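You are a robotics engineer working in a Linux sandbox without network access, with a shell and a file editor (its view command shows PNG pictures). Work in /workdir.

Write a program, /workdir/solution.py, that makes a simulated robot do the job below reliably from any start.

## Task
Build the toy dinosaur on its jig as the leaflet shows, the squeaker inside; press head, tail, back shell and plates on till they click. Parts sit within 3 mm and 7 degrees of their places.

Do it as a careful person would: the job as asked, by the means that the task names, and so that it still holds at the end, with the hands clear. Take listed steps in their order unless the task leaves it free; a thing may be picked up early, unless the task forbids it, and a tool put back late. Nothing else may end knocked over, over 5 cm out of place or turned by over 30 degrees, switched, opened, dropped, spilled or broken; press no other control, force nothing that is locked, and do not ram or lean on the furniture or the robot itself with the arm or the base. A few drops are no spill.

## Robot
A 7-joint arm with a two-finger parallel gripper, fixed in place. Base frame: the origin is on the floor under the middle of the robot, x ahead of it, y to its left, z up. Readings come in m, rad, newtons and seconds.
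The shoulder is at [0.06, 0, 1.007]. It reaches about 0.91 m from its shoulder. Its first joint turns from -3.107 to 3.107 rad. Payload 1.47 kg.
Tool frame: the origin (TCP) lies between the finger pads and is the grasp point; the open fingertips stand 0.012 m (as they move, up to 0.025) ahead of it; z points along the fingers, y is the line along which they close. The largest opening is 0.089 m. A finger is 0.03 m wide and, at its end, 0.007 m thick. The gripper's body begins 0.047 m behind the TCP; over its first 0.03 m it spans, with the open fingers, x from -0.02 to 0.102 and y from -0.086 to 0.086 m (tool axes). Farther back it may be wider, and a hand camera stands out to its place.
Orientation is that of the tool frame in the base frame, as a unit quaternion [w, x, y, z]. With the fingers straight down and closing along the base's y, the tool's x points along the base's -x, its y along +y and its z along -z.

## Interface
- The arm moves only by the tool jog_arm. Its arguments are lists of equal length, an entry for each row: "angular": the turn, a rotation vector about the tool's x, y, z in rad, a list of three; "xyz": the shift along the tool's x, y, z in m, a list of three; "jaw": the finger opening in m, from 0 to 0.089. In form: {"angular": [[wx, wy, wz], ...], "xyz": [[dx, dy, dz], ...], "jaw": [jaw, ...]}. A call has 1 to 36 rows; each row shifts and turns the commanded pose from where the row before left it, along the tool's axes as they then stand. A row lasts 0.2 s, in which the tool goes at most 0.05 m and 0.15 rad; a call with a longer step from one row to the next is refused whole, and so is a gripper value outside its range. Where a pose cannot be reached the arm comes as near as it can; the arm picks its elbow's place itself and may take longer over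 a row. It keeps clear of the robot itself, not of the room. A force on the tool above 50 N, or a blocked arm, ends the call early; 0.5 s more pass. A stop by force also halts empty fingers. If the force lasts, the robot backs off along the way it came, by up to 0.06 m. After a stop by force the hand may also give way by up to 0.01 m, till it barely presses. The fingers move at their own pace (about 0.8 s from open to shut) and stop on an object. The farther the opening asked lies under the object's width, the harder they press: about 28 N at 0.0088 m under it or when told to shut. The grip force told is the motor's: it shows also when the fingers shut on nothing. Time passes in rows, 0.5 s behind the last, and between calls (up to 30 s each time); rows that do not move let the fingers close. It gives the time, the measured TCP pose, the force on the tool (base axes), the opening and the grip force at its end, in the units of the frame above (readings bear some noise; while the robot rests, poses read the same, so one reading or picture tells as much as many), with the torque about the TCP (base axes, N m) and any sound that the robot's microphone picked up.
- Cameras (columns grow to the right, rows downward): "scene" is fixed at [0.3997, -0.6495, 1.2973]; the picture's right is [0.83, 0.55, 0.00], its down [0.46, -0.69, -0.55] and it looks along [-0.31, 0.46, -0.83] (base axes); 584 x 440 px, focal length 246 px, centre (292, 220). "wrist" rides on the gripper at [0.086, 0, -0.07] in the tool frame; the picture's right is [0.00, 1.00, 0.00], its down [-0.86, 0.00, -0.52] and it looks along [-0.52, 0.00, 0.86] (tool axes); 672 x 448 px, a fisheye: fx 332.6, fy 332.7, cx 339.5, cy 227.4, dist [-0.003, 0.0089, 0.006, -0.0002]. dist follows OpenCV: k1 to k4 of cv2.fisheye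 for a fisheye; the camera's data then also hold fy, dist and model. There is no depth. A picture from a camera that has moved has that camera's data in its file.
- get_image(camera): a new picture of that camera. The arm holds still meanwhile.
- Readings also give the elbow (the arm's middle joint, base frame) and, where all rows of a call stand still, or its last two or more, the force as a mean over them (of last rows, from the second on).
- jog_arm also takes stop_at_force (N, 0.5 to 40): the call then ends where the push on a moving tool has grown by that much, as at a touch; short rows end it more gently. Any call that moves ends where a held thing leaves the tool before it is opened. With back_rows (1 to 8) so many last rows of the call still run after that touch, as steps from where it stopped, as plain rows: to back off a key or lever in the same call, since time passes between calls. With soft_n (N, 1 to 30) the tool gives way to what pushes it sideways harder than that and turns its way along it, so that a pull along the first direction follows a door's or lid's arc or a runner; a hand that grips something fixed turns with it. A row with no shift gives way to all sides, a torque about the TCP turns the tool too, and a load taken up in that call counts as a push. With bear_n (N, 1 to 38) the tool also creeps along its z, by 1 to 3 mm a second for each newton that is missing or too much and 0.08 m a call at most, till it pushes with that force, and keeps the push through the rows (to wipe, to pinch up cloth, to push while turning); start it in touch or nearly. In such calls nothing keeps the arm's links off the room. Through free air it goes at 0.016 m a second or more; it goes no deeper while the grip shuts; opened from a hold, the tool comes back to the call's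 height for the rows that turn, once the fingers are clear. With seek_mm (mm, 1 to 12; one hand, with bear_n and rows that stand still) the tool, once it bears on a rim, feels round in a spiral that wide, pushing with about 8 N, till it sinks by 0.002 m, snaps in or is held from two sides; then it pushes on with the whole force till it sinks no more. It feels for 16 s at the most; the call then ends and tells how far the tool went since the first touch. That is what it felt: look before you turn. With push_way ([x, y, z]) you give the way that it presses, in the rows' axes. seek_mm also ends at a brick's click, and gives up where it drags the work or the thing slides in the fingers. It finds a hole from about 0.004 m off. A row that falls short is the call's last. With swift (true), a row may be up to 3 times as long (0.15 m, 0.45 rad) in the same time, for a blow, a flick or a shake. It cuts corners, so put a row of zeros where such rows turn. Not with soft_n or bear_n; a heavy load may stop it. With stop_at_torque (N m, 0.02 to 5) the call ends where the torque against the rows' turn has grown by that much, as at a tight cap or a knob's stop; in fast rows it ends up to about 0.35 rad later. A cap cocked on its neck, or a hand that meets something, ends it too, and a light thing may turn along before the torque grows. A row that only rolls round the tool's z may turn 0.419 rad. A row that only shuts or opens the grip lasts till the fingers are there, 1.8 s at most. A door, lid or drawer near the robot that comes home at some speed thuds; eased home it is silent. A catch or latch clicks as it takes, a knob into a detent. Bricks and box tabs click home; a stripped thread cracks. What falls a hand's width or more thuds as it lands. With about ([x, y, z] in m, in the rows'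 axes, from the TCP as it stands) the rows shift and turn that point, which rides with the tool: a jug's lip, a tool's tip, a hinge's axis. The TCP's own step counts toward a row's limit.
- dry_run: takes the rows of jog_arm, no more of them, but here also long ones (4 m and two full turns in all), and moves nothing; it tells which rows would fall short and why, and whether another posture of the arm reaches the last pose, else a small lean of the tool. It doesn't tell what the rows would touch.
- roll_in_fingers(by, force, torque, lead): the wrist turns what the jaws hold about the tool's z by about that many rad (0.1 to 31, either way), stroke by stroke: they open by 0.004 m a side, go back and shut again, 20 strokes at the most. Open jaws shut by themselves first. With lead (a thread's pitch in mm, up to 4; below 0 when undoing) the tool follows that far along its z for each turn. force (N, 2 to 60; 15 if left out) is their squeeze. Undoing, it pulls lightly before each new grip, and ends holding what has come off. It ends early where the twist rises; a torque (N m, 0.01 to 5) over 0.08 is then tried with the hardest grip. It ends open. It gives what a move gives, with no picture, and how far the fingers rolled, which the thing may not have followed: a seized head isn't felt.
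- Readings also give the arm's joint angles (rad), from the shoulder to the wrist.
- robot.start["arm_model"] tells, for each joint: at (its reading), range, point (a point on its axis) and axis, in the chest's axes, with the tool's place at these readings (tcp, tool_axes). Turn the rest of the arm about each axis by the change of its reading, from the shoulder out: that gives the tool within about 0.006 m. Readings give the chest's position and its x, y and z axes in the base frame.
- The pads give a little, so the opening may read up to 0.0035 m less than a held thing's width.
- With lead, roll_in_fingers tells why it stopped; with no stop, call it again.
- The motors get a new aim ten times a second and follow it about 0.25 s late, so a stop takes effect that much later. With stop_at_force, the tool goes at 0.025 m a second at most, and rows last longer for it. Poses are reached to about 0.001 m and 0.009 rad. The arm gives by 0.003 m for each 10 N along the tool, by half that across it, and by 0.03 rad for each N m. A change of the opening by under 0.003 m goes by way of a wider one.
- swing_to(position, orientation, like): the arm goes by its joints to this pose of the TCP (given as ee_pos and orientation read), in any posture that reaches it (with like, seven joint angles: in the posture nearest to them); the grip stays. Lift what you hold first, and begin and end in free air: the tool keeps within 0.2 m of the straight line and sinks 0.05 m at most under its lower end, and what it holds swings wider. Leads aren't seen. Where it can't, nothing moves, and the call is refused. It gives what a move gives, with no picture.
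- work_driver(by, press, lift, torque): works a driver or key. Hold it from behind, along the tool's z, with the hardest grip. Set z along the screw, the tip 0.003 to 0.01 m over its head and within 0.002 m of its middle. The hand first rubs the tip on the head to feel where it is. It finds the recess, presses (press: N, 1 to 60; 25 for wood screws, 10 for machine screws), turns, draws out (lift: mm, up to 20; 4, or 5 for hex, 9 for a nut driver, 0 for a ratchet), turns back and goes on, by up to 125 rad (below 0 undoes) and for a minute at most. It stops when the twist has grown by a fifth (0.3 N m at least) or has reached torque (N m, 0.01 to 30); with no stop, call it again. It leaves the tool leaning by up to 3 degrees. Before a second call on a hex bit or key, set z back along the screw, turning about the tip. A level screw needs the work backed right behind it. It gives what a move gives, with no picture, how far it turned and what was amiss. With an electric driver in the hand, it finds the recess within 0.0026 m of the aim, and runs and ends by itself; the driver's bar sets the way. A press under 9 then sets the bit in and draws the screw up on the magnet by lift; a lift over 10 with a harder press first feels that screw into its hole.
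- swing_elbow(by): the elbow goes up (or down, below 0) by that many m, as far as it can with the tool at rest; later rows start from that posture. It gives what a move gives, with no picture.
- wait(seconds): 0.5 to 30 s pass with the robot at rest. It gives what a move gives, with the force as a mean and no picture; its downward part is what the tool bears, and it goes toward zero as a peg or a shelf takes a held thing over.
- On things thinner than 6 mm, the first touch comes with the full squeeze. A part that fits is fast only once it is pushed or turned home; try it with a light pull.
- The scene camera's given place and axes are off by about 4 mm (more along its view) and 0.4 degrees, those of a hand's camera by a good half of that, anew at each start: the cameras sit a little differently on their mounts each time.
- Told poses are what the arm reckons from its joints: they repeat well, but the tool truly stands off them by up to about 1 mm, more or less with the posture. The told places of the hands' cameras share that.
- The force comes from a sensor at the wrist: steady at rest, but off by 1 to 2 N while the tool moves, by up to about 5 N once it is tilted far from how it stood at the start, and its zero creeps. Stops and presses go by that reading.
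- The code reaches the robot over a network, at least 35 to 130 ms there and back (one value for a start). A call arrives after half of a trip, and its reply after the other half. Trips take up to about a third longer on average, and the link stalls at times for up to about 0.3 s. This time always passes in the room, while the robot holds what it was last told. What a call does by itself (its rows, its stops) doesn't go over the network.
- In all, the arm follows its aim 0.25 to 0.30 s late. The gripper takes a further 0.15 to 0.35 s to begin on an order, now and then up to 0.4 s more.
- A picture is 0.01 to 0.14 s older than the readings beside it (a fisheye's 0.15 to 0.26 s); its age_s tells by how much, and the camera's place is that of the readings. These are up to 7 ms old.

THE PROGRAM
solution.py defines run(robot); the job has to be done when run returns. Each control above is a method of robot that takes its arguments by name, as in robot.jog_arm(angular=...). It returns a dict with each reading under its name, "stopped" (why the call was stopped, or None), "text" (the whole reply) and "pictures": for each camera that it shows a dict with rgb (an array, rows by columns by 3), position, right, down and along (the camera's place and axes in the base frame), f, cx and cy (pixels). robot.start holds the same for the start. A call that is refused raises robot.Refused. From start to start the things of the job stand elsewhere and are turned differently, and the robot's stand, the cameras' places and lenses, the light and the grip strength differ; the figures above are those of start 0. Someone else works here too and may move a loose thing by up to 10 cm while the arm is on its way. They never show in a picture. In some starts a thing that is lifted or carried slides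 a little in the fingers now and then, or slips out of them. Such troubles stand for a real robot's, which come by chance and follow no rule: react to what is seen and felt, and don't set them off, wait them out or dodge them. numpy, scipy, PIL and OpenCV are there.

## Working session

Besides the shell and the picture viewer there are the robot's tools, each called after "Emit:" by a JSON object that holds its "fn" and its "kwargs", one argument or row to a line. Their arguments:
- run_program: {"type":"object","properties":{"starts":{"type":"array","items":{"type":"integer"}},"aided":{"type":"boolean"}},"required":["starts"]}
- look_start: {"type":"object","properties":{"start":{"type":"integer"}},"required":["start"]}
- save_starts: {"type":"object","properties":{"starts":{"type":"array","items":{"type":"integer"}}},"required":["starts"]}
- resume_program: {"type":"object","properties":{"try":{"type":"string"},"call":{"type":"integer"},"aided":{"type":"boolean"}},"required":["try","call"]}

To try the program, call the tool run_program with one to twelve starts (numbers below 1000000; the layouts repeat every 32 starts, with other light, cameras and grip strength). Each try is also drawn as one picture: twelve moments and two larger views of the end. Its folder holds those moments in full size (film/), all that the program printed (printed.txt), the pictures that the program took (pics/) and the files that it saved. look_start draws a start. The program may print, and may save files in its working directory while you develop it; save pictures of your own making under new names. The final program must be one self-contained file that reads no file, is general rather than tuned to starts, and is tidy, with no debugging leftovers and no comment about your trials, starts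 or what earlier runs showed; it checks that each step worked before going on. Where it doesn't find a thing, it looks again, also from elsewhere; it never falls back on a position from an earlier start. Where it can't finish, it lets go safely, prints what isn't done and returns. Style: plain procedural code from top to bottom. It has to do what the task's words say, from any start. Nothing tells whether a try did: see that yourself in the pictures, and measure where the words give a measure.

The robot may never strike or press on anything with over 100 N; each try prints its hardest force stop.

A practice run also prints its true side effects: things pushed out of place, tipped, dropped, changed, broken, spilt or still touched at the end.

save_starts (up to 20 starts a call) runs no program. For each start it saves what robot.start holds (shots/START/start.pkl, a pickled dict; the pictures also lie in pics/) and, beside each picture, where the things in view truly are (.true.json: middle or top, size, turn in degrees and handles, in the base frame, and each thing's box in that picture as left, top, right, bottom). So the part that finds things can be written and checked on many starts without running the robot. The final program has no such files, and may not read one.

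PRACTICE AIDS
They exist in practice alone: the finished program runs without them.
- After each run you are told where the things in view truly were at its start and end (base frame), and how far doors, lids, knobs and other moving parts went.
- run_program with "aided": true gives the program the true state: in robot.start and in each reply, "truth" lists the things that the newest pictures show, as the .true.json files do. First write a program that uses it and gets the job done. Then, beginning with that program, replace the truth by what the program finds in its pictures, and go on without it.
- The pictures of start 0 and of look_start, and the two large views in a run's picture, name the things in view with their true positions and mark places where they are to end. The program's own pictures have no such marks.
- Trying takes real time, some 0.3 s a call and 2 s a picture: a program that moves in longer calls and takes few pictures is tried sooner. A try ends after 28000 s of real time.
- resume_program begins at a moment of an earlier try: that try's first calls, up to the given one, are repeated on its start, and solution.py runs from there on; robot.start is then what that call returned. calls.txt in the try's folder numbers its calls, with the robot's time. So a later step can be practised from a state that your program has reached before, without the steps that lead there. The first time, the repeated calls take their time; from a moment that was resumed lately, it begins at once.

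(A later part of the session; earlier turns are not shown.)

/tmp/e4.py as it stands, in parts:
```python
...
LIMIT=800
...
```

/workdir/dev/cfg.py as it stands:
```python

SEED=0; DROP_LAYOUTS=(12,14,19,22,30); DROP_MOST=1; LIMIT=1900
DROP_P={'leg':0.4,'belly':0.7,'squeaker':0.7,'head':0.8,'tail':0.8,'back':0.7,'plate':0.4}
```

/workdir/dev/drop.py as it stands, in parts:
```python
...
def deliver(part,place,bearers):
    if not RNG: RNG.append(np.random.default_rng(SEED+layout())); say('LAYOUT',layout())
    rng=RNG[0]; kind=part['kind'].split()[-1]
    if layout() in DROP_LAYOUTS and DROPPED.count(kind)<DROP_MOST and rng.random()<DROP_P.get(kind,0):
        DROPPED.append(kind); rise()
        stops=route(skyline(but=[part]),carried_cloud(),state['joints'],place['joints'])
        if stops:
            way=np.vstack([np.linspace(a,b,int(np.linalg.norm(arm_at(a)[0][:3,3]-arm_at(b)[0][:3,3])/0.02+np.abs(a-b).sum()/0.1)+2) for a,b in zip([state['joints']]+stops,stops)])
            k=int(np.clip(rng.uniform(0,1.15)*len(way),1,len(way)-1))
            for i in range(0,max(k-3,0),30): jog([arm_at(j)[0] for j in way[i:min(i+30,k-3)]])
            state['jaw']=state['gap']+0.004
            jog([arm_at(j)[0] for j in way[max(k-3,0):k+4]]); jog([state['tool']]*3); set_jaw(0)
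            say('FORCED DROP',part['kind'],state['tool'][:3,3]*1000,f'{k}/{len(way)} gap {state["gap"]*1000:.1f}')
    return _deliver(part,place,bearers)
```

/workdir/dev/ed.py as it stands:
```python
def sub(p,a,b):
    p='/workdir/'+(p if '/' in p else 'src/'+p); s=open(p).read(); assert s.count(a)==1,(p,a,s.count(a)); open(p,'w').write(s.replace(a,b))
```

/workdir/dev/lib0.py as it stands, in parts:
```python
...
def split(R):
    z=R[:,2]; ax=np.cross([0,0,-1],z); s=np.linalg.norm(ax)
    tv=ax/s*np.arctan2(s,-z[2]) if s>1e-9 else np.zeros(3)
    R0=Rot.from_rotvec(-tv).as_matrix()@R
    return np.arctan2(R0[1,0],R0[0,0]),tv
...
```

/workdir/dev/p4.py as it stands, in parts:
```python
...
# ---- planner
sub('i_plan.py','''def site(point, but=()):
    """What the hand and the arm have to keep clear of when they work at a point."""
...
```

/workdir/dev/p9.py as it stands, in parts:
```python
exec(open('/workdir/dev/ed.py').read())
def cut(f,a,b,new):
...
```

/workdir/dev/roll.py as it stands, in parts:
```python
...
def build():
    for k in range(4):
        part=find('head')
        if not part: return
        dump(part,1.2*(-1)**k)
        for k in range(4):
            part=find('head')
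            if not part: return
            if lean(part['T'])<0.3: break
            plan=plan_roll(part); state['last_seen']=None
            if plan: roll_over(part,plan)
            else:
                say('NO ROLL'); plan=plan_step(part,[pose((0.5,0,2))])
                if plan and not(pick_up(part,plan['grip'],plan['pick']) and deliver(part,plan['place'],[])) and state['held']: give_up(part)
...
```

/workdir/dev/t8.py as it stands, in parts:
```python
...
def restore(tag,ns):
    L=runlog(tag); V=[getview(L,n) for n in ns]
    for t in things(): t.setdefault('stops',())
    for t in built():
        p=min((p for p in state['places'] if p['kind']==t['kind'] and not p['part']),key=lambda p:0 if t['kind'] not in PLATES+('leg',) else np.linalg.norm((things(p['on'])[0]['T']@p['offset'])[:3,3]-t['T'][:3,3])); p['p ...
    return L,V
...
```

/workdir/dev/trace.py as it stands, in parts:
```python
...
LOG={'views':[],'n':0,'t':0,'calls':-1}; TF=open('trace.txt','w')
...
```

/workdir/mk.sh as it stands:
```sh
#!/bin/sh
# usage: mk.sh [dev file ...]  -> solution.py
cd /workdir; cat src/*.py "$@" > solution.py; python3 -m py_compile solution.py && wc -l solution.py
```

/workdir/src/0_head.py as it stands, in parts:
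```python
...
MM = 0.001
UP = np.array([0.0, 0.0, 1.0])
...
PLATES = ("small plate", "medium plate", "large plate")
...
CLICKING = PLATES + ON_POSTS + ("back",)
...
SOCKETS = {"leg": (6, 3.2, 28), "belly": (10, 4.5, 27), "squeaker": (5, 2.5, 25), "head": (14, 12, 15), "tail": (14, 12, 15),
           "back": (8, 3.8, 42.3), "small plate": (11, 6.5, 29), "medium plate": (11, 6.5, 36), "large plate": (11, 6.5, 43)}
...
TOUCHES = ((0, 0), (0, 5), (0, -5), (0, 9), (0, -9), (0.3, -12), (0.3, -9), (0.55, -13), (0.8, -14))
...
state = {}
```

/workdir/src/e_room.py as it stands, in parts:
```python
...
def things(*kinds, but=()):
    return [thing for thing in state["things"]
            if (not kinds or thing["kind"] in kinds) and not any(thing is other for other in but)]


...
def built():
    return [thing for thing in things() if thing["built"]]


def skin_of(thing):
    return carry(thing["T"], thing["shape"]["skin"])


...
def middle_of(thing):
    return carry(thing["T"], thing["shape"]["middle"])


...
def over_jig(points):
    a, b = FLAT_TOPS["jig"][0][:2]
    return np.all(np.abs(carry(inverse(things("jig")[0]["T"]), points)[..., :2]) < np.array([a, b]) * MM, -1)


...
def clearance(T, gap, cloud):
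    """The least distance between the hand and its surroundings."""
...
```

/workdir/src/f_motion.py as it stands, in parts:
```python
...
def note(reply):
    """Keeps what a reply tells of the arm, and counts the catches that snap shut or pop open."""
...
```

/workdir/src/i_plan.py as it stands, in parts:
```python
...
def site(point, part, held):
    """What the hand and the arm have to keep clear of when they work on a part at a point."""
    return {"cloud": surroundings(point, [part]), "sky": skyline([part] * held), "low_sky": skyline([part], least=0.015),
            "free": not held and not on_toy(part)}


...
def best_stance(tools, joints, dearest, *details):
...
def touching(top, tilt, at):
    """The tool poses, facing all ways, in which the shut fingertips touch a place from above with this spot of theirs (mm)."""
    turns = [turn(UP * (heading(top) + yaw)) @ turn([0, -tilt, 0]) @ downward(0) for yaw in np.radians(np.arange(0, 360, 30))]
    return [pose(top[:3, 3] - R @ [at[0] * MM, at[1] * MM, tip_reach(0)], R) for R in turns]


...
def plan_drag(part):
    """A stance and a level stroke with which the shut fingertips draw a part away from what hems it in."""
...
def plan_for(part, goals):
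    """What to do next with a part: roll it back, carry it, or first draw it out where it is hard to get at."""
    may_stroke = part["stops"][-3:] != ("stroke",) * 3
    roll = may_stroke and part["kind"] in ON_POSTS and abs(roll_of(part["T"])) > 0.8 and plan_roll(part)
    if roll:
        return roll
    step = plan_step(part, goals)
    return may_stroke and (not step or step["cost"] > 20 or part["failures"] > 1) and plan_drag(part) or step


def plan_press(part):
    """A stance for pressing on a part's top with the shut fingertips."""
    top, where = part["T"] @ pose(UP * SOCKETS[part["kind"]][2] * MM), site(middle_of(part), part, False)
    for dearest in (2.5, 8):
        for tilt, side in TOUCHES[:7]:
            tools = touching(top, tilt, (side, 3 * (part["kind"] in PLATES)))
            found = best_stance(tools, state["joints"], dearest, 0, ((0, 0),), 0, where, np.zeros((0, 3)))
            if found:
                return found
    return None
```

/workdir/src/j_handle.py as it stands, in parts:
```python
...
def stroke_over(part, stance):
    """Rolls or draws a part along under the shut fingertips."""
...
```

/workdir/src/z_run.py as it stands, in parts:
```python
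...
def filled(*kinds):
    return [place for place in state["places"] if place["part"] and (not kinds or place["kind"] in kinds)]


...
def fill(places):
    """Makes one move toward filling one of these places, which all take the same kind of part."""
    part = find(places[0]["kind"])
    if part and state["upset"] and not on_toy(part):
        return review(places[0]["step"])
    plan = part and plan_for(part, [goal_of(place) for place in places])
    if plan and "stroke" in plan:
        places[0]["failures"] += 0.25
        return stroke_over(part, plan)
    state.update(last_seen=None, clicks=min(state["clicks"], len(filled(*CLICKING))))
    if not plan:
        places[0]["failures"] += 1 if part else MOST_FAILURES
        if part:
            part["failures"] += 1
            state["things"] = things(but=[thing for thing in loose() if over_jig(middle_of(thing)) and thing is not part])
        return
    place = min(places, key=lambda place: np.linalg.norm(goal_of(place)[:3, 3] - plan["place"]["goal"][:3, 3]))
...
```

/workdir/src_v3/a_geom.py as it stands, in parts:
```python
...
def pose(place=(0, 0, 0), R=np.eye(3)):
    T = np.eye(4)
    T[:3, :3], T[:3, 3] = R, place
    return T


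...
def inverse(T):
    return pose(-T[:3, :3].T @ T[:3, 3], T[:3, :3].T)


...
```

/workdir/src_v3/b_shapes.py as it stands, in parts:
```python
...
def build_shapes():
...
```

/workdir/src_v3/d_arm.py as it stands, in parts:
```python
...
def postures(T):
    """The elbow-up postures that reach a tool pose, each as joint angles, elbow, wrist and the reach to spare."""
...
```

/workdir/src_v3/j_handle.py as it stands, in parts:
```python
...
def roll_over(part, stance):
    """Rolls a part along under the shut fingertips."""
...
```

```bash
cd /workdir && python3 - <<'E'
exec(open('/workdir/dev/ed.py').read())
sub('i_plan.py','''    for dearest in (2.5, 8):
        for tilt, side in TOUCHES[:7]:
            tools = touching(top, tilt, (side, 3 * (part["kind"] in PLATES)))
            found = best_stance(tools, state["joints"], dearest, 0, ((0, 0),), 0, where, np.zeros((0, 3)))
''','''    for dearest, least in ((2.5, 0), (4, -MM), (12, -MM)):
        for tilt, side in TOUCHES[:7]:
            tools = touching(top, tilt, (side, 3 * (part["kind"] in PLATES)))
            found = best_stance(tools, state["joints"], dearest, 0, ((0, 0),), least, where, np.zeros((0, 3)))
''')
sub('i_plan.py','''    return may_stroke and (not step or step["cost"] > 20 or part["failures"] > 1) and plan_drag(part) or step
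''','''    hard = not step or step["grip"]["cost"] + step["pick"]["cost"] > 9 and (part["failures"] > 0 or over_jig(middle_of(part)))
    return may_stroke and hard and plan_drag(part) or step
''')
sub('dev/roll.py','roll_over(','stroke_over(')
E
cat > dev/t15.py <<'E'
exec(open('/workdir/dev/t8.py').read().split("if __name__")[0])
L,V=restore('030_start214',[66]); part=[t for t in built() if t['kind']=='tail'][0]
p=plan_press(part); print(p['cost'],p['joints'],p['tool'][:3,2],p['tool'][:3,0],(inverse(part['T'])@p['tool'])[:3,3])
top, where = part["T"] @ pose(UP * SOCKETS[part["kind"]][2] * MM), site(middle_of(part), part, False)
print('top',top[2,3],'skin top',skin_of(part)[np.linalg.norm(skin_of(part)[:,:2]-top[:2,3],axis=1)<0.009][:,2].max(), 'belly top',skin_of(things('belly')[0])[:,2].max())
for tilt,side in TOUCHES[5:7]:
    print([f"{clearance(T,0,where['cloud'])*1000:.1f}/{min(map(posture_cost,postures(T)),default=99):.1f}" for T in touching(top,tilt,(side,0))])
L,V=restore('030_start214',[139])
for part in built():
    if part['kind'] in PLATES: p=plan_press(part); print(part['kind'],p and (round(p['cost'],1),p['joints'][3].round(2),p['tool'][:3,2]))
E
OMP_NUM_THREADS=1 python3 dev/t15.py; sed -n '/^def tail_shape/,/^def /p;/^def hub/,/^def /p' src/b_shapes.py
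```

```text
2.0962021299088516 [ 0.0677 -0.365   0.      2.7059 -0.2595  1.021   2.4689] [-0.1834 -0.2317 -0.9553] [-0.593  -0.749   0.2955] [0.0037 0.0021 0.042 ]
top 0.8082655167973408 skin top 0.808272673694076 belly top 0.7995496482315367
['0.7/1.4', '0.6/0.8', '0.7/1.0', '0.7/1.0', '0.5/1.0', '-0.4/99.0', '-1.4/1.0', '0.2/1.0', '0.7/1.0', '0.7/1.0', '0.8/1.0', '0.4/99.0']
['0.7/1.4', '0.6/0.7', '0.7/1.0', '0.7/1.0', '0.5/1.0', '0.3/99.0', '0.0/1.0', '0.5/1.0', '-0.1/1.0', '-0.1/1.0', '-0.1/1.0', '0.4/99.0']
small plate (np.float64(0.1), np.float64(2.64), array([-0.1828, -0.2322, -0.9553]))
medium plate (np.float64(1.3), np.float64(2.71), array([ 0.,  0., -1.]))
large plate (np.float64(0.0), np.float64(2.66), array([ 0.,  0., -1.]))
medium plate (np.float64(0.0), np.float64(2.59), array([ 0.,  0., -1.]))
small plate (np.float64(0.0), np.float64(2.54), array([ 0.,  0., -1.]))
def hub(bore):
    return turned([(bore, 0), (9.55, 0), (9.55, 15), (bore, 15), (bore, 0)], caps=(False, False))


def head_shape():
def tail_shape():
    stations = ((7, 5.5, 0, 13.7), (12, 7.4, 0.2, 14.45), (25, 7.7, 0.5, 14.5), (40, 7.5, 0.8, 14.85), (50, 7.15, 2, 15.8),
                (60, 6.1, 4.6, 17.1), (70, 4.8, 9.7, 19.5), (80, 2.2, 15.6, 24), (88.3, 1, 20, 26))
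    spikes = []
    for foot, point in (((62.8, 3.2, 16.6), (64.8, 8.7, 25.5)), ((74.5, 2.6, 19.8), (77, 8.7, 29.5))):
        for side in (1, -1):
            a, b = np.multiply(foot, [1, side, 1]), np.multiply(point, [1, side, 1])
            corners, faces = turned([(2.3, 0), (0.7, np.linalg.norm(b - a))], n=8)
            spikes.append((corners @ turn(shortest_turn(UP, unit(b - a))).T + a, faces))
    return make_shape("teal", [hub(4.5), tube(stations, 3.0)], blinds=spikes, crease=1.3)


def plate_shape(tab, foot, width, height):
```

```bash
cd /workdir && cat > dev/mkresume.py <<'E'
# usage: mkresume.py TAG VIEW  -> dev/resume.py (continues the build from the logged state at that view)
exec(open('/workdir/dev/t8.py').read().split("if __name__")[0])
import base64,zlib
L,V=restore(sys.argv[1],[int(sys.argv[2])])
for t in things(): t.pop('shape'); t.pop('views',None)
keep={k:v for k,v in state.items() if k not in('robot','shapes')}
keep['clicks']=len(filled(*CLICKING)); keep['jaw']=-1
open('/workdir/dev/resume.py','w').write(f'''

import base64,zlib
def set_up(robot):
    state.update(pickle.loads(zlib.decompress(base64.b64decode({base64.b64encode(zlib.compress(pickle.dumps(keep)))!r}))),robot=robot,shapes=build_shapes())
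    for t in state['things']: t['shape']=state['shapes'][t['kind']]
    note(robot.wait(seconds=0.5)); LIMIT=LOG['t']+600; globals()['LIMIT']=LIMIT
def survey(): return True
''')
E
OMP_NUM_THREADS=1 python3 dev/mkresume.py 030_start196 142 && ./mk.sh dev/trace.py dev/resume.py && sed -n '688,694p' runs/030_start196/calls.txt
```

```text
2314 solution.py
688 999.3 s swing_to
689 1000.4 s wait
690 1000.5 s get_image
691 1011.6 s swing_to
692 1012.7 s wait
693 1012.8 s get_image
694 1014.9 s swing_to
```

Emit:
{"fn": "resume_program", "kwargs": {
  "try": "030_start196",
  "call": 690,
  "aided": true
}}

```text
start 196: the program ran to its end; ended at 1662 s after 398 calls; force stops 0; side effects: dino plate on the floor; picture: runs/031_start196/film.png
truly, at the start (base frame, m): figure jig middle [0.389, -0.254, 0.75], turned -178.0 degrees; cream belly shell middle [0.339, 0.047, 0.763], turned -100.0 degrees; dinosaur leg middle [0.573, -0.17, 0.754], turned 138.0 degrees; dinosaur leg middle [0.381, -0.347, 0.754], turned -139.0 degrees; dinosaur leg middle [0.359, -0.617, 0.754], turned 142.0 degrees; dinosaur leg middle [0.556, -0.499, 0.757], turned -52.0 degrees; black squeaker middle [0.425, -0.46, 0.758], turned -89.0 degrees; dinosaur head middle [0.476, -0.023, 0.759], turned 60.0 degrees; dinosaur tail middle [0.583, -0.034, 0.755], turned -89.0 degrees; teal back shell middle [0.484, 0.109, 0.765], turned -107.0 degrees; small red back plate middle [0.579, -0.226, 0.754], turned -67.0 degrees; medium red back plate middle [0.636, -0.414, 0.758], turned -163.0 degrees; large red back plate middle [0.518, -0.505, 0.769], turned -90.0 degrees; medium red back plate middle [0.456, -0.5, 0.764], turned 32.0 degrees; small red back plate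 middle [0.638, -0.626, 0.754], turned 153.0 degrees; white parts board middle [0.46, -0.505, 0.749], turned -90.0 degrees
truly, at the end (base frame, m): figure jig middle [0.389, -0.254, 0.75], turned -178.0 degrees; dinosaur head middle [0.468, -0.014, 0.759], turned 61.0 degrees; dinosaur tail middle [0.555, 0.014, 0.749], turned -164.0 degrees; teal back shell middle [0.39, -0.254, 0.824], turned -178.0 degrees; medium red back plate middle [0.636, -0.414, 0.758], turned -163.0 degrees; large red back plate middle [0.519, -0.505, 0.769], turned -91.0 degrees; white parts board middle [0.461, -0.506, 0.749], turned -90.0 degrees; dinosaur leaflet middle [0.808, -0.244, 0.873], turned -101.0 degrees
TIME LIMIT
```

```bash
cd /workdir && python3 - <<'E'
exec(open('/workdir/dev/ed.py').read())
sub('dev/drop.py','k=int(np.clip(rng.uniform(0,1.15)*len(way),1,len(way)-1))','k=int(np.clip(rng.uniform(0,1.15)*len(way) if not LATE else len(way)-rng.uniform(1,LATE),1,len(way)-1))')
open('dev/cfg.py','w').write('''
SEED=100; DROP_LAYOUTS=range(32); DROP_MOST=3; LIMIT=2000; LATE=9
DROP_P={'plate':0.7}
''')
E
./mk.sh dev/trace.py dev/cfg.py dev/drop.py
```

```text
2329 solution.py
```

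Emit:
{"fn": "run_program", "kwargs": {
  "starts": [246,236,238,243,254,226],
  "aided": true
}}

```text
start 246: the program ran to its end; ended at 1656 s after 1077 calls; force stops 0; side effects: dino plate on the floor; picture: runs/032_start246/film.png
truly, at the start (base frame, m): figure jig middle [0.369, -0.009, 0.75], turned -159.0 degrees; cream belly shell middle [0.418, 0.433, 0.763], turned 134.0 degrees; dinosaur leg middle [0.331, -0.199, 0.754], turned -74.0 degrees; dinosaur leg middle [0.688, -0.348, 0.754], turned 167.0 degrees; dinosaur leg middle [0.573, -0.344, 0.754], turned 59.0 degrees; dinosaur leg middle [0.318, -0.144, 0.754], turned 47.0 degrees; black squeaker middle [0.562, -0.067, 0.752], turned 120.0 degrees; dinosaur head middle [0.589, 0.009, 0.755], turned -4.0 degrees; dinosaur tail middle [0.307, 0.171, 0.755], turned -118.0 degrees; teal back shell middle [0.538, 0.355, 0.765], turned -87.0 degrees; small red back plate middle [0.612, -0.199, 0.754], turned -141.0 degrees; medium red back plate middle [0.476, -0.213, 0.764], turned -160.0 degrees; large red back plate middle [0.518, -0.305, 0.769], turned -90.0 degrees; medium red back plate middle [0.436, -0.398, 0.764], turned -69.0 degrees; small red back plate middle [0.456, -0.359, 0.76], turned -36.0 degrees; white parts board middle [0.46, -0.305, 0.749], turned -90.0 degrees
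truly, at the end (base frame, m): figure jig middle [0.369, -0.009, 0.75], turned -159.0 degrees; cream belly shell middle [0.368, -0.009, 0.791], turned -159.0 degrees; dinosaur leg middle [0.33, -0.003, 0.768], turned -77.0 degrees; dinosaur leg middle [0.395, 0.018, 0.768], turned 19.0 degrees; dinosaur head middle [0.436, 0.017, 0.809], turned -160.0 degrees; dinosaur tail middle [0.298, -0.035, 0.809], turned -159.0 degrees; teal back shell middle [0.369, -0.009, 0.824], turned -160.0 degrees; medium red back plate middle [0.39, -0.001, 0.853], turned -160.0 degrees; large red back plate middle [0.369, -0.009, 0.856], turned 20.0 degrees; medium red back plate middle [0.347, -0.017, 0.853], turned 19.0 degrees; small red back plate middle [0.327, -0.024, 0.847], turned 20.0 degrees; tray of dinosaur shells middle [0.503, 0.287, 0.747], turned -84.0 degrees
Not done, not in place: small plate

start 236: the program ran to its end; ended at 1342 s after 882 calls; force stops 0; side effects: none; picture: runs/032_start236/film.png
truly, at the start (base frame, m): figure jig middle [0.46, -0.145, 0.75], turned -90.0 degrees; cream belly shell middle [0.313, 0.175, 0.759], turned 78.0 degrees; dinosaur leg middle [0.544, -0.316, 0.76], turned -120.0 degrees; dinosaur leg middle [0.337, -0.137, 0.754], turned -136.0 degrees; dinosaur leg middle [0.603, -0.276, 0.754], turned -61.0 degrees; dinosaur leg middle [0.416, -0.412, 0.76], turned -79.0 degrees; black squeaker middle [0.636, -0.399, 0.752], turned 87.0 degrees; dinosaur head middle [0.321, -0.078, 0.755], turned 9.0 degrees; dinosaur tail middle [0.636, 0.15, 0.755], turned -102.0 degrees; teal back shell middle [0.486, 0.256, 0.765], turned -157.0 degrees; small red back plate middle [0.621, -0.211, 0.754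], turned -127.0 degrees; medium red back plate middle [0.554, -0.259, 0.758], turned -92.0 degrees; large red back plate middle [0.518, -0.405, 0.769], turned -90.0 degrees; medium red back plate middle [0.474, -0.46, 0.764], turned 38.0 degrees; small red back plate middle [0.501, -0.588, 0.754], turned 142.0 degrees; tray of dinosaur shells middle [0.472, 0.154, 0.747], turned -88.0 degrees
truly, at the end (base frame, m): figure jig middle [0.46, -0.145, 0.75], turned -90.0 degrees; cream belly shell middle [0.46, -0.146, 0.791], turned -90.0 degrees; dinosaur leg middle [0.444, -0.112, 0.768], turned -158.0 degrees; dinosaur leg middle [0.441, -0.179, 0.768], turned -60.0 degrees; dinosaur head middle [0.459, -0.073, 0.809], turned -89.0 degrees; dinosaur tail middle [0.46, -0.221, 0.809], turned -91.0 degrees; teal back shell middle [0.46, -0.146, 0.824], turned 90.0 degrees; small red back plate middle [0.46, -0.102, 0.847], turned -91.0 degrees; medium red back plate middle [0.46, -0.169, 0.853], turned -90.0 degrees; large red back plate middle [0.46, -0.146, 0.856], turned -90.0 degrees; medium red back plate middle [0.46, -0.123, 0.853], turned 90.0 degrees; small red back plate middle [0.46, -0.19, 0.847], turned -91.0 degrees; white parts board middle [0.461, -0.407, 0.749], turned -91.0 degrees; dinosaur leaflet middle [0.809, -0.189, 0.873], turned -79.0 degrees
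The dinosaur is built.

start 238: the program ran to its end; ended at 1409 s after 916 calls; force stops 0; side effects: none; picture: runs/032_start238/film.png
truly, at the start (base frame, m): figure jig middle [0.46, -0.095, 0.75], turned -90.0 degrees; cream belly shell middle [0.388, 0.124, 0.763], turned 12.0 degrees; dinosaur leg middle [0.364, -0.15, 0.754], turned -127.0 degrees; dinosaur leg middle [0.533, -0.237, 0.754], turned -155.0 degrees; dinosaur leg middle [0.581, -0.028, 0.754], turned 65.0 degrees; dinosaur leg middle [0.602, -0.242, 0.754], turned -45.0 degrees; black squeaker middle [0.479, -0.233, 0.752], turned -85.0 degrees; dinosaur head middle [0.301, 0.248, 0.755], turned 70.0 degrees; dinosaur tail middle [0.642, 0.258, 0.755], turned 131.0 degrees; teal back shell middle [0.457, 0.288, 0.766], turned -111.0 degrees; small red back plate middle [0.485, -0.326, 0.76], turned -109.0 degrees; medium red back plate middle [0.585, -0.437, 0.758], turned -24.0 degrees; large red back plate middle [0.518, -0.355, 0.769], turned -90.0 degrees; medium red back plate middle [0.581, -0.538, 0.758], turned -80.0 degrees; small red back plate middle [0.469, -0.395, 0.76], turned -143.0 degrees; white parts board middle [0.46, -0.355, 0.749], turned -90.0 degrees
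truly, at the end (base frame, m): figure jig middle [0.46, -0.095, 0.75], turned -90.0 degrees; cream belly shell middle [0.46, -0.095, 0.791], turned -90.0 degrees; dinosaur leg middle [0.444, -0.061, 0.768], turned -113.0 degrees; dinosaur head middle [0.46, -0.023, 0.809], turned -90.0 degrees; dinosaur tail middle [0.459, -0.17, 0.809], turned -90.0 degrees; teal back shell middle [0.46, -0.095, 0.824], turned 90.0 degrees; small red back plate middle [0.46, -0.139, 0.847], turned -90.0 degrees; medium red back plate middle [0.46, -0.118, 0.853], turned 90.0 degrees; large red back plate middle [0.46, -0.095, 0.856], turned -91.0 degrees; medium red back plate middle [0.46, -0.072, 0.853], turned -91.0 degrees; small red back plate middle [0.46, -0.051, 0.847], turned -90.0 degrees; dinosaur leaflet middle [0.803, -0.139, 0.873], turned -84.0 degrees; white parts board middle [0.461, -0.354, 0.749], turned -90.0 degrees
The dinosaur is built.

start 243: the program ran to its end; ended at 1344 s after 929 calls; force stops 0; side effects: none; picture: runs/032_start243/film.png
truly, at the start (base frame, m): figure jig middle [0.46, -0.095, 0.75], turned -90.0 degrees; cream belly shell middle [0.406, 0.188, 0.763], turned -90.0 degrees; dinosaur leg middle [0.498, -0.598, 0.754], turned -70.0 degrees; dinosaur leg middle [0.483, -0.502, 0.754], turned 145.0 degrees; dinosaur leg middle [0.641, -0.247, 0.754], turned -108.0 degrees; dinosaur leg middle [0.645, -0.508, 0.754], turned -91.0 degrees; black squeaker middle [0.575, -0.043, 0.752], turned -131.0 degrees; dinosaur head middle [0.342, -0.169, 0.755], turned 46.0 degrees; dinosaur tail middle [0.398, 0.29, 0.759], turned -174.0 degrees; teal back shell middle [0.501, 0.257, 0.765], turned -92.0 degrees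; small red back plate middle [0.487, -0.238, 0.754], turned 135.0 degrees; medium red back plate middle [0.638, -0.172, 0.758], turned 161.0 degrees; large red back plate middle [0.518, -0.355, 0.769], turned -90.0 degrees; medium red back plate middle [0.538, -0.527, 0.758], turned -88.0 degrees; small red back plate middle [0.593, -0.5, 0.754], turned -122.0 degrees; white parts board middle [0.46, -0.355, 0.749], turned -90.0 degrees
truly, at the end (base frame, m): figure jig middle [0.46, -0.095, 0.75], turned -90.0 degrees; cream belly shell middle [0.46, -0.095, 0.791], turned -91.0 degrees; dinosaur leg middle [0.445, -0.061, 0.768], turned -164.0 degrees; dinosaur head middle [0.461, -0.023, 0.809], turned -91.0 degrees; dinosaur tail middle [0.459, -0.17, 0.809], turned -91.0 degrees; teal back shell middle [0.46, -0.095, 0.824], turned 89.0 degrees; small red back plate middle [0.46, -0.139, 0.847], turned 88.0 degrees; medium red back plate middle [0.46, -0.118, 0.853], turned 90.0 degrees; large red back plate middle [0.46, -0.095, 0.856], turned -91.0 degrees; medium red back plate middle [0.46, -0.072, 0.853], turned -91.0 degrees; small red back plate middle [0.461, -0.051, 0.847], turned -88.0 degrees; dinosaur leaflet middle [0.776, -0.109, 0.873], turned -91.0 degrees; tray of dinosaur shells middle [0.46, 0.192, 0.747], turned -89.0 degrees
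The dinosaur is built.

start 254: the program ran to its end; ended at 1399 s after 930 calls; force stops 0; side effects: none; picture: runs/032_start254/film.png
truly, at the start (base frame, m): figure jig middle [0.375, -0.074, 0.75], turned 86.0 degrees; cream belly shell middle [0.405, 0.193, 0.763], turned -130.0 degrees; dinosaur leg middle [0.498, -0.519, 0.754], turned 30.0 degrees; dinosaur leg middle [0.452, -0.45, 0.76], turned 175.0 degrees; dinosaur leg middle [0.556, -0.115, 0.754], turned 93.0 degrees; dinosaur leg middle [0.403, -0.21, 0.754], turned -66.0 degrees; black squeaker middle [0.332, -0.361, 0.752], turned -37.0 degrees; dinosaur head middle [0.598, -0.033, 0.755], turned 64.0 degrees; dinosaur tail middle [0.476, 0.071, 0.759], turned -160.0 degrees; teal back shell middle [0.653, 0.243, 0.761], turned 110.0 degrees; small red back plate middle [0.581, -0.201, 0.754], turned 108.0 degrees; medium red back plate middle [0.62, -0.146, 0.758], turned -99.0 degrees; large red back plate middle [0.518, -0.355, 0.769], turned -90.0 degrees; medium red back plate middle [0.436, -0.585, 0.758], turned -137.0 degrees; small red back plate middle [0.477, -0.414, 0.76], turned 104.0 degrees; white parts board middle [0.46, -0.355, 0.749], turned -90.0 degrees
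truly, at the end (base frame, m): figure jig middle [0.375, -0.074, 0.75], turned 86.0 degrees; cream belly shell middle [0.375, -0.073, 0.791], turned 86.0 degrees; dinosaur leg middle [0.397, -0.041, 0.768], turned -8.0 degrees; dinosaur leg middle [0.359, -0.038, 0.768], turned -122.0 degrees; dinosaur leg middle [0.388, -0.109, 0.768], turned -54.0 degrees; dinosaur head middle [0.369, -0.146, 0.809], turned 85.0 degrees; dinosaur tail middle [0.38, 0.002, 0.809], turned 87.0 degrees; teal back shell middle [0.375, -0.073, 0.824], turned 86.0 degrees; small red back plate middle [0.372, -0.117, 0.847], turned 86.0 degrees; medium red back plate middle [0.377, -0.05, 0.853], turned 87.0 degrees; large red back plate middle [0.375, -0.073, 0.856], turned -93.0 degrees; medium red back plate middle [0.374, -0.096, 0.853], turned -94.0 degrees; small red back plate middle [0.378, -0.029, 0.847], turned 84.0 degrees; dinosaur leaflet middle [0.788, -0.131, 0.873], turned -84.0 degrees; white parts board middle [0.46, -0.355, 0.749], turned -90.0 degrees
The dinosaur is built.

start 226: the program ran to its end; ended at 923 s after 602 calls; force stops 0; side effects: none; picture: runs/032_start226/film.png
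truly, at the start (base frame, m): figure jig middle [0.46, -0.045, 0.75], turned -90.0 degrees; cream belly shell middle [0.437, 0.279, 0.763], turned 161.0 degrees; dinosaur leg middle [0.547, 0.022, 0.754], turned -151.0 degrees; dinosaur leg middle [0.352, -0.128, 0.754], turned -90.0 degrees; dinosaur leg middle [0.63, -0.508, 0.754], turned -161.0 degrees; dinosaur leg middle [0.557, -0.282, 0.757], turned 141.0 degrees; black squeaker middle [0.63, -0.23, 0.752], turned 173.0 degrees; dinosaur head middle [0.333, -0.017, 0.755], turned 65.0 degrees; dinosaur tail middle [0.623, 0.354, 0.755], turned -37.0 degrees; teal back shell middle [0.31, 0.127, 0.761], turned -54.0 degrees; small red back plate middle [0.429, -0.236, 0.76], turned -177.0 degrees; medium red back plate middle [0.572, -0.091, 0.758], turned 145.0 degrees; large red back plate middle [0.518, -0.305, 0.769], turned -90.0 degrees; medium red back plate middle [0.542, -0.376, 0.764], turned -54.0 degrees; small red back plate middle [0.561, -0.521, 0.754], turned -35.0 degrees; tray of dinosaur shells middle [0.46, 0.245, 0.747], turned -90.0 degrees
truly, at the end (base frame, m): figure jig middle [0.46, -0.045, 0.75], turned -90.0 degrees; cream belly shell middle [0.46, -0.045, 0.791], turned -90.0 degrees; dinosaur leg middle [0.445, -0.011, 0.768], turned -146.0 degrees; dinosaur leg middle [0.441, -0.079, 0.768], turned -175.0 degrees; dinosaur head middle [0.46, 0.028, 0.809], turned -89.0 degrees; dinosaur tail middle [0.461, -0.12, 0.809], turned -90.0 degrees; teal back shell middle [0.46, -0.044, 0.824], turned 90.0 degrees; small red back plate middle [0.34, -0.11, 0.745], turned -34.0 degrees; medium red back plate middle [0.572, -0.091, 0.758], turned 145.0 degrees; large red back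 plate middle [0.518, -0.305, 0.769], turned -90.0 degrees; medium red back plate middle [0.542, -0.376, 0.764], turned -54.0 degrees; small red back plate middle [0.657, -0.27, 0.745], turned -135.0 degrees; white parts board middle [0.46, -0.305, 0.749], turned -90.0 degrees
Not done, not in place: small plate, medium plate, large plate, medium plate, small plate
```

```bash
cd /workdir; for s in 246 226; do echo == $s; awk '/FORCED/{f=1} f' runs/032_start$s/trace.txt | grep "FORCED\|plan_\|stroke\|inspect\|pick_up F\|after_fall\|press\|pop\|END\|come_down F" | sed 's/  */ /g; s/\[ /[/g' | cut -c1-150 | awk 'BEGIN{n=0} /-> None/{n++; if(n>2) next} {print}' | tail -42; done; grep "press tail" runs/032_start246/trace.txt
```

```text
== 246
775s c491 v96 FORCED DROP small plate [339. -25.8 901.7] 62/69 gap 0.0
794s c506 v100 inspect small [327.3 -23.7 754.9] r0.16 -> small plate [380.4 -80.9 744.8] q0.75 L90 h69 views 2 truth [0.4 0.1 -0.2] L90
804s c513 v102 inspect small [380.4 -80.9 744.8] r0.07 -> small plate [380. -80.9 744.8] q0.85 L90 h70 views 2 truth [-0. 0.1 -0.2] L90
813s c519 v104 plan_step small plate STAGE-slot c22.1(p12.0 q1.3) y2.5 s-12 d2 t60/30 m7
855s c537 v105 FORCED DROP small plate [539. -342.7 864.1] 62/70 gap 0.0
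877s c553 v109 inspect small [517.3 -342.6 754.9] r0.16 -> large plate [518. -305.3 769.6] q0.77 L3 h91 views 2 truth [-0. -0.3 0.6] L0
904s c559 v111 inspect small [465.3 -314.4 750.8] r0.07 -> small plate [465.3 -314.9 750.8] q0.82 L90 h115 views 2 truth [-0.7 -0.9 -0.2] L90
915s c565 v113 plan_step small plate c10.9(p1.2 q2.5) y2.5 s12 d2 t0/90 m7
953s c581 v114 FORCED DROP small plate [335.1 -46. 917.3] 70/73 gap 0.0
977s c600 v119 inspect small [326.9 -23.8 754.9] r0.16 -> None views 3
986s c606 v121 inspect small [455.2 -360. 760.4] r0.07 -> small plate [455.3 -359.6 760.4] q0.76 L0 h144 views 2 truth [-0.7 -0.6 0.4] L0
1000s c612 v123 plan_step small plate c1.6(p0.1 q0.7) y0 s8 d5 t15/15 m7
1049s c648 v130 inspect medium [434.8 -399.1 763.9] r0.07 -> medium plate [435.9 -398.5 764.1] q0.81 L0 h111 views 2 truth [-0.1 -0.5 0.1] L0
1049s c648 v130 plan_step medium plate c1.8(p0.1 q0.5) y0 s-3 d3 t15/15 m7
1099s c684 v137 inspect large [518. -305.9 769.6] r0.07 -> large plate [517.9 -305.5 769.9] q0.81 L1 h91 views 2 truth [-0.1 -0.5 0.9] L0
1099s c684 v137 plan_step large plate c0.9(p0.1 q0.6) y0 s-6 d9 t1/0 m7
1155s c727 v145 inspect medium [476. -212.5 764.1] r0.07 -> medium plate [475. -212.8 764.4] q0.81 L0 h20 views 2 truth [-0. -0.8 0.4] L0
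1155s c727 v145 plan_step medium plate c0.7(p0.0 q0.0) y0 s-8 d7 t0/0 m7
1192s c753 v150 inspect medium [390.3 0.2 754.9] r0.16 -> medium plate [451.9 -72.6 744.8] q0.81 L90 h-8 views 2 truth [0.9 0.4 -0.2] L90
1199s c759 v152 inspect medium [451.9 -72.6 744.8] r0.07 -> medium plate [451.6 -72.5 744.8] q0.80 L90 h-7 views 2 truth [0.6 0.5 -0.2] L90
1208s c766 v154 plan_step medium plate STAGE-slot c13.2(p4.5 q0.2) y2.5 s-12 d2 t75/15 m7
1227s c774 v155 come_down FAILED at 11.0
1230s c776 v155 pick_up False gap -1.0/19.2
1242s c787 v157 inspect medium [451.3 -73. 745. ] r0.07 -> medium plate [451.8 -72.5 744.8] q0.82 L90 h173 views 2 truth [0.8 0.5 -0.2] L90
1242s c787 v157 plan_step medium plate STAGE-slot c13.2(p4.4 q0.2) y2.5 s-12 d2 t75/15 m7
1242s c787 v157 plan_drag [11.5 -19.9 0. ] tilt 0 c0.0
1263s c793 v157 stroke_over 3N:4.7 moved 23 F[-0.2, 1.6, 3.7]
1271s c800 v159 inspect medium [451.8 -72.5 744.8] r0.07 -> medium plate [464. -92.4 744.8] q0.81 L90 h-7 views 2 truth [-0. -0.4 -0.2] L90
1271s c800 v159 plan_step medium plate STAGE-slot c14.0(p4.0 q1.1) y2.5 s-12 d2 t60/30 m7
1325s c834 v164 inspect medium [518.1 -229.1 766.3] r0.07 -> medium plate [517.2 -229.2 765.9] q0.83 L0 h90 views 2 truth [-0.8 -0.2 -0.1] L0
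1325s c834 v164 plan_step medium plate c1.2(p0.5 q0.1) y0 s-8 d7 t0/0 m7
1398s c890 v176 inspect small [344.4 57. 763.6] r0.1 -> None views 3
1656s c1077 v230 END cpu 291.708914592 MB 375 [('head', 1.5), ('small plate', 3), ('medium plate', 2.5), ('small plate', 8)]
== 226
585s c408 v79 FORCED DROP small plate [461. -93.9 898.2] 67/69 gap 0.0
603s c423 v83 inspect small [461.9 -86.9 754.9] r0.16 -> medium plate [574.2 -91. 757.8] q0.80 L0 h144 views 2 truth [2.2 -0. -0.2] L0
610s c429 v85 inspect small [430.8 -236.4 760.5] r0.07 -> small plate [430.6 -235.7 760.3] q0.76 L0 h3 views 2 truth [1.6 0.3 0.3] L0
618s c435 v87 plan_step small plate c0.4(p0.2 q0.1) y0 s0 d5 t15/15 m7
647s c451 v88 FORCED DROP small plate [459.9 -108.3 894.4] 33/41 gap 0.0
664s c466 v92 inspect small [461.9 -87.2 754.9] r0.16 -> small plate [360.2 -120.1 744.8] q0.76 L90 h-36 views 2 truth [1.2 -0.1 -0.2] L90
673s c472 v94 inspect small [360.2 -120.1 744.8] r0.07 -> small plate [360.4 -119.6 744.8] q0.80 L90 h-35 views 2 truth [1.4 0.4 -0.2] L90
681s c478 v96 plan_step small plate c10.7(p5.2 q0.9) y2.5 s-12 d2 t75/15 m7
699s c486 v97 come_down FAILED at 11.3
701s c488 v97 pick_up False gap 0.0/15.8
713s c497 v99 inspect small [359.8 -119.6 743.3] r0.07 -> small plate [360.3 -119.8 744.8] q0.81 L90 h-35 views 2 truth [1.3 0.2 -0.2] L90
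713s c497 v99 plan_step small plate c10.7(p5.2 q0.9) y2.5 s-12 d2 t75/15 m7
713s c497 v99 plan_drag [-19.9 11.5 0. ] tilt 0 c2.4
733s c503 v99 stroke_over 3N:4.9 moved 21 F[1.9, -0.9, 3.6]
741s c510 v101 inspect small [360.3 -119.8 744.8] r0.07 -> small plate [341.7 -109.1 744.8] q0.83 L90 h-34 views 2 truth [1.7 0.9 -0.2] L90
741s c510 v101 plan_step small plate c13.6(p8.1 q0.9) y2.5 s-12 d2 t75/15 m7
762s c518 v102 come_down FAILED at 11.1
764s c520 v102 pick_up False gap 0.0/15.8
776s c529 v104 inspect small [341.2 -109. 743.6] r0.07 -> small plate [342. -109.1 744.8] q0.82 L90 h-34 views 2 truth [2. 0.9 -0.2] L90
776s c529 v104 plan_step small plate c13.6(p8.1 q0.9) y2.5 s-12 d2 t75/15 m7
797s c536 v105 come_down FAILED at 10.6
799s c538 v105 pick_up False gap -1.0/15.8
810s c547 v107 inspect small [544.4 -377.5 762.5] r0.07 -> medium plate [543.4 -375.3 763.9] q0.84 L0 h127 views 2 truth [1.4 0.7 -0.1] L0
825s c554 v109 inspect small [341.4 -109. 743.4] r0.07 -> small plate [341.6 -109.3 744.8] q0.84 L90 h-34 views 2 truth [1.6 0.7 -0.2] L90
825s c554 v109 plan_step small plate c13.7(p8.2 q0.9) y2.5 s-12 d2 t75/15 m7
846s c562 v110 come_down FAILED at 10.9
848s c564 v110 pick_up False gap -1.0/15.8
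860s c573 v112 inspect small [341.4 -109. 743.7] r0.07 -> small plate [342. -109.3 744.8] q0.80 L90 h-34 views 2 truth [2. 0.7 -0.2] L90
860s c573 v112 plan_step small plate c13.6(p8.1 q0.9) y2.5 s-12 d2 t75/15 m7
880s c580 v113 come_down FAILED at 10.2
882s c582 v113 pick_up False gap -1.0/15.8
894s c591 v115 inspect small [341.4 -109.1 743.5] r0.07 -> small plate [341.8 -109.1 744.8] q0.79 L90 h-34 views 2 truth [1.8 0.9 -0.2] L90
894s c591 v115 plan_step small plate c13.6(p8.1 q0.9) y2.5 s-12 d2 t75/15 m7
914s c598 v116 come_down FAILED at 10.5
917s c600 v116 pick_up False gap -1.0/15.8
922s c602 v116 END cpu 166.441673503 MB 350 [('small plate', 8.25)]
656s c413 v80 press tail True 3N:10.7
```

```bash
cd /workdir && for s in 236 238 243 254; do echo == $s; grep -A1 "plan_drag\|stroke_over\|pick_up F\|NONE\|pop" runs/032_start$s/trace.txt | grep -v "^--" | sed 's/  */ /g; s/\[ /[/g' | cut -c1-150; grep -c FORCED runs/032_start$s/trace.txt; done
```

```text
== 236
938s c628 v128 plan_step medium plate NONE
938s c628 v128 plan_drag [23. 0. 0.] tilt 0 c0.0
959s c635 v128 stroke_over 3N:6.0 moved 22 F[0.0, 0.0, 0.0]
967s c642 v130 inspect medium [524.7 -117.2 748.9] r0.07 -> medium plate [534.3 -120.1 745. ] q0.83 L90 h5 views 2 truth [1.3 -1.1 0. ] L90
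3
== 238
679s c474 v95 plan_step medium plate NONE
679s c474 v95 plan_drag [-0. -23. 0.] tilt 0 c1.7
706s c480 v95 stroke_over 3N:4.3 moved 23 F[-0.7, 2.3, 5.6]
719s c490 v97 inspect medium [505.9 -143.4 760.8] r0.07 -> medium plate [506.5 -155.6 760.7] q0.84 L76 h67 views 2 truth [1.5 0.4 -2.3] L76
727s c496 v99 plan_step medium plate NONE
727s c496 v99 plan_drag [-0. -23. 0.] tilt 0 c2.2
752s c502 v99 stroke_over 3N:3.9 moved 22 F[1.2, 0.1, 1.1]
761s c510 v101 inspect medium [506.5 -155.6 760.7] r0.07 -> medium plate [505.8 -163.7 762.2] q0.87 L75 h66 views 2 truth [0.8 0.3 -0.8] L76
771s c517 v103 plan_drag [6.9 -12. 0. ] tilt 0 c1.1
797s c524 v103 stroke_over 3N:4.6 moved 15 F[2.3, 1.8, 3.9]
806s c532 v105 inspect medium [505.8 -163.7 762.2] r0.07 -> medium plate [535.6 -209.3 744.9] q0.83 L90 h-173 views 2 truth [1.6 -0.3 -0.1] L90
854s c561 v112 pick_up False gap 0.0/19.2
863s c569 v114 inspect medium [535.2 -209. 744.5] r0.07 -> medium plate [551.7 -151. 744.9] q0.82 L90 h-179 views 2 truth [1.7 1. -0.1] L90
904s c592 v119 pick_up False gap -1.0/19.2
916s c602 v121 inspect medium [551. -151. 744.1] r0.07 -> medium plate [551.5 -151.2 744.9] q0.84 L90 h-180 views 2 truth [1.5 0.8 -0.1] L90
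916s c602 v121 plan_drag [23. 0. 0.] tilt 0 c0.0
937s c608 v121 stroke_over 3N:5.1 moved 22 F[-1.6, 0.2, 4.8]
945s c615 v123 inspect medium [551.5 -151.2 744.9] r0.07 -> medium plate [573.3 -151.5 744.9] q0.84 L90 h-180 views 2 truth [1.3 0.5 -0.1] L90
3
== 243
589s c396 v81 stroke_over 3N:7.4 moved 23 F[0.7, -0.7, 2.5]
596s c403 v83 inspect tail [597.8 -32.3 751. ] r0.07 -> tail [595.7 -49.5 753. ] q0.81 L0 h0 views 2 truth [-0.3 -0.5 -2. ] L0
975s c666 v134 pick_up False gap 0.0/19.2
982s c673 v136 inspect medium [641.3 -68.8 744.7] r0.07 -> medium plate [610.8 -6.4 745. ] q0.86 L90 h73 views 2 truth [-1.2 -0.4 0. ] L90
1294s c887 v174 HEARD pop
1298s c892 v175 aim hand q0.71 [-0. -0.1 -0.5] [-0.1 -0.1 -0. ] truth [-0.3 1.2 2.1] L1 goal [-0.4 -1.2 0.4]
3
== 254
730s c500 v99 plan_drag [0. 23. 0.] tilt 0 c0.0
754s c507 v99 stroke_over 3N:3.9 moved 22 F[-0.2, -1.9, 3.2]
762s c515 v101 inspect small [429.5 -22.7 757.1] r0.07 -> small plate [429.6 -1.7 757.2] q0.79 L90 h75 views 2 truth [-0.4 -0.7 -1.8] L90
770s c521 v103 plan_drag [0. 13.8 0. ] tilt 0 c0.0
791s c529 v103 stroke_over 3N:4.1 moved 13 F[-0.2, -2.1, 2.9]
800s c537 v105 inspect small [429.6 -1.7 757.2] r0.07 -> small plate [429.6 11.3 757.2] q0.80 L90 h75 views 2 truth [-0.4 -0.7 -1.8] L90
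1023s c677 v130 HEARD pop
1027s c682 v131 aim hand q0.65 [0.1 -0.1 -0.2] [0.1 0.1 0.4] truth [-0.4 -1.2 -1.3] L1 goal [-0. 0.7 0.3]
3
```

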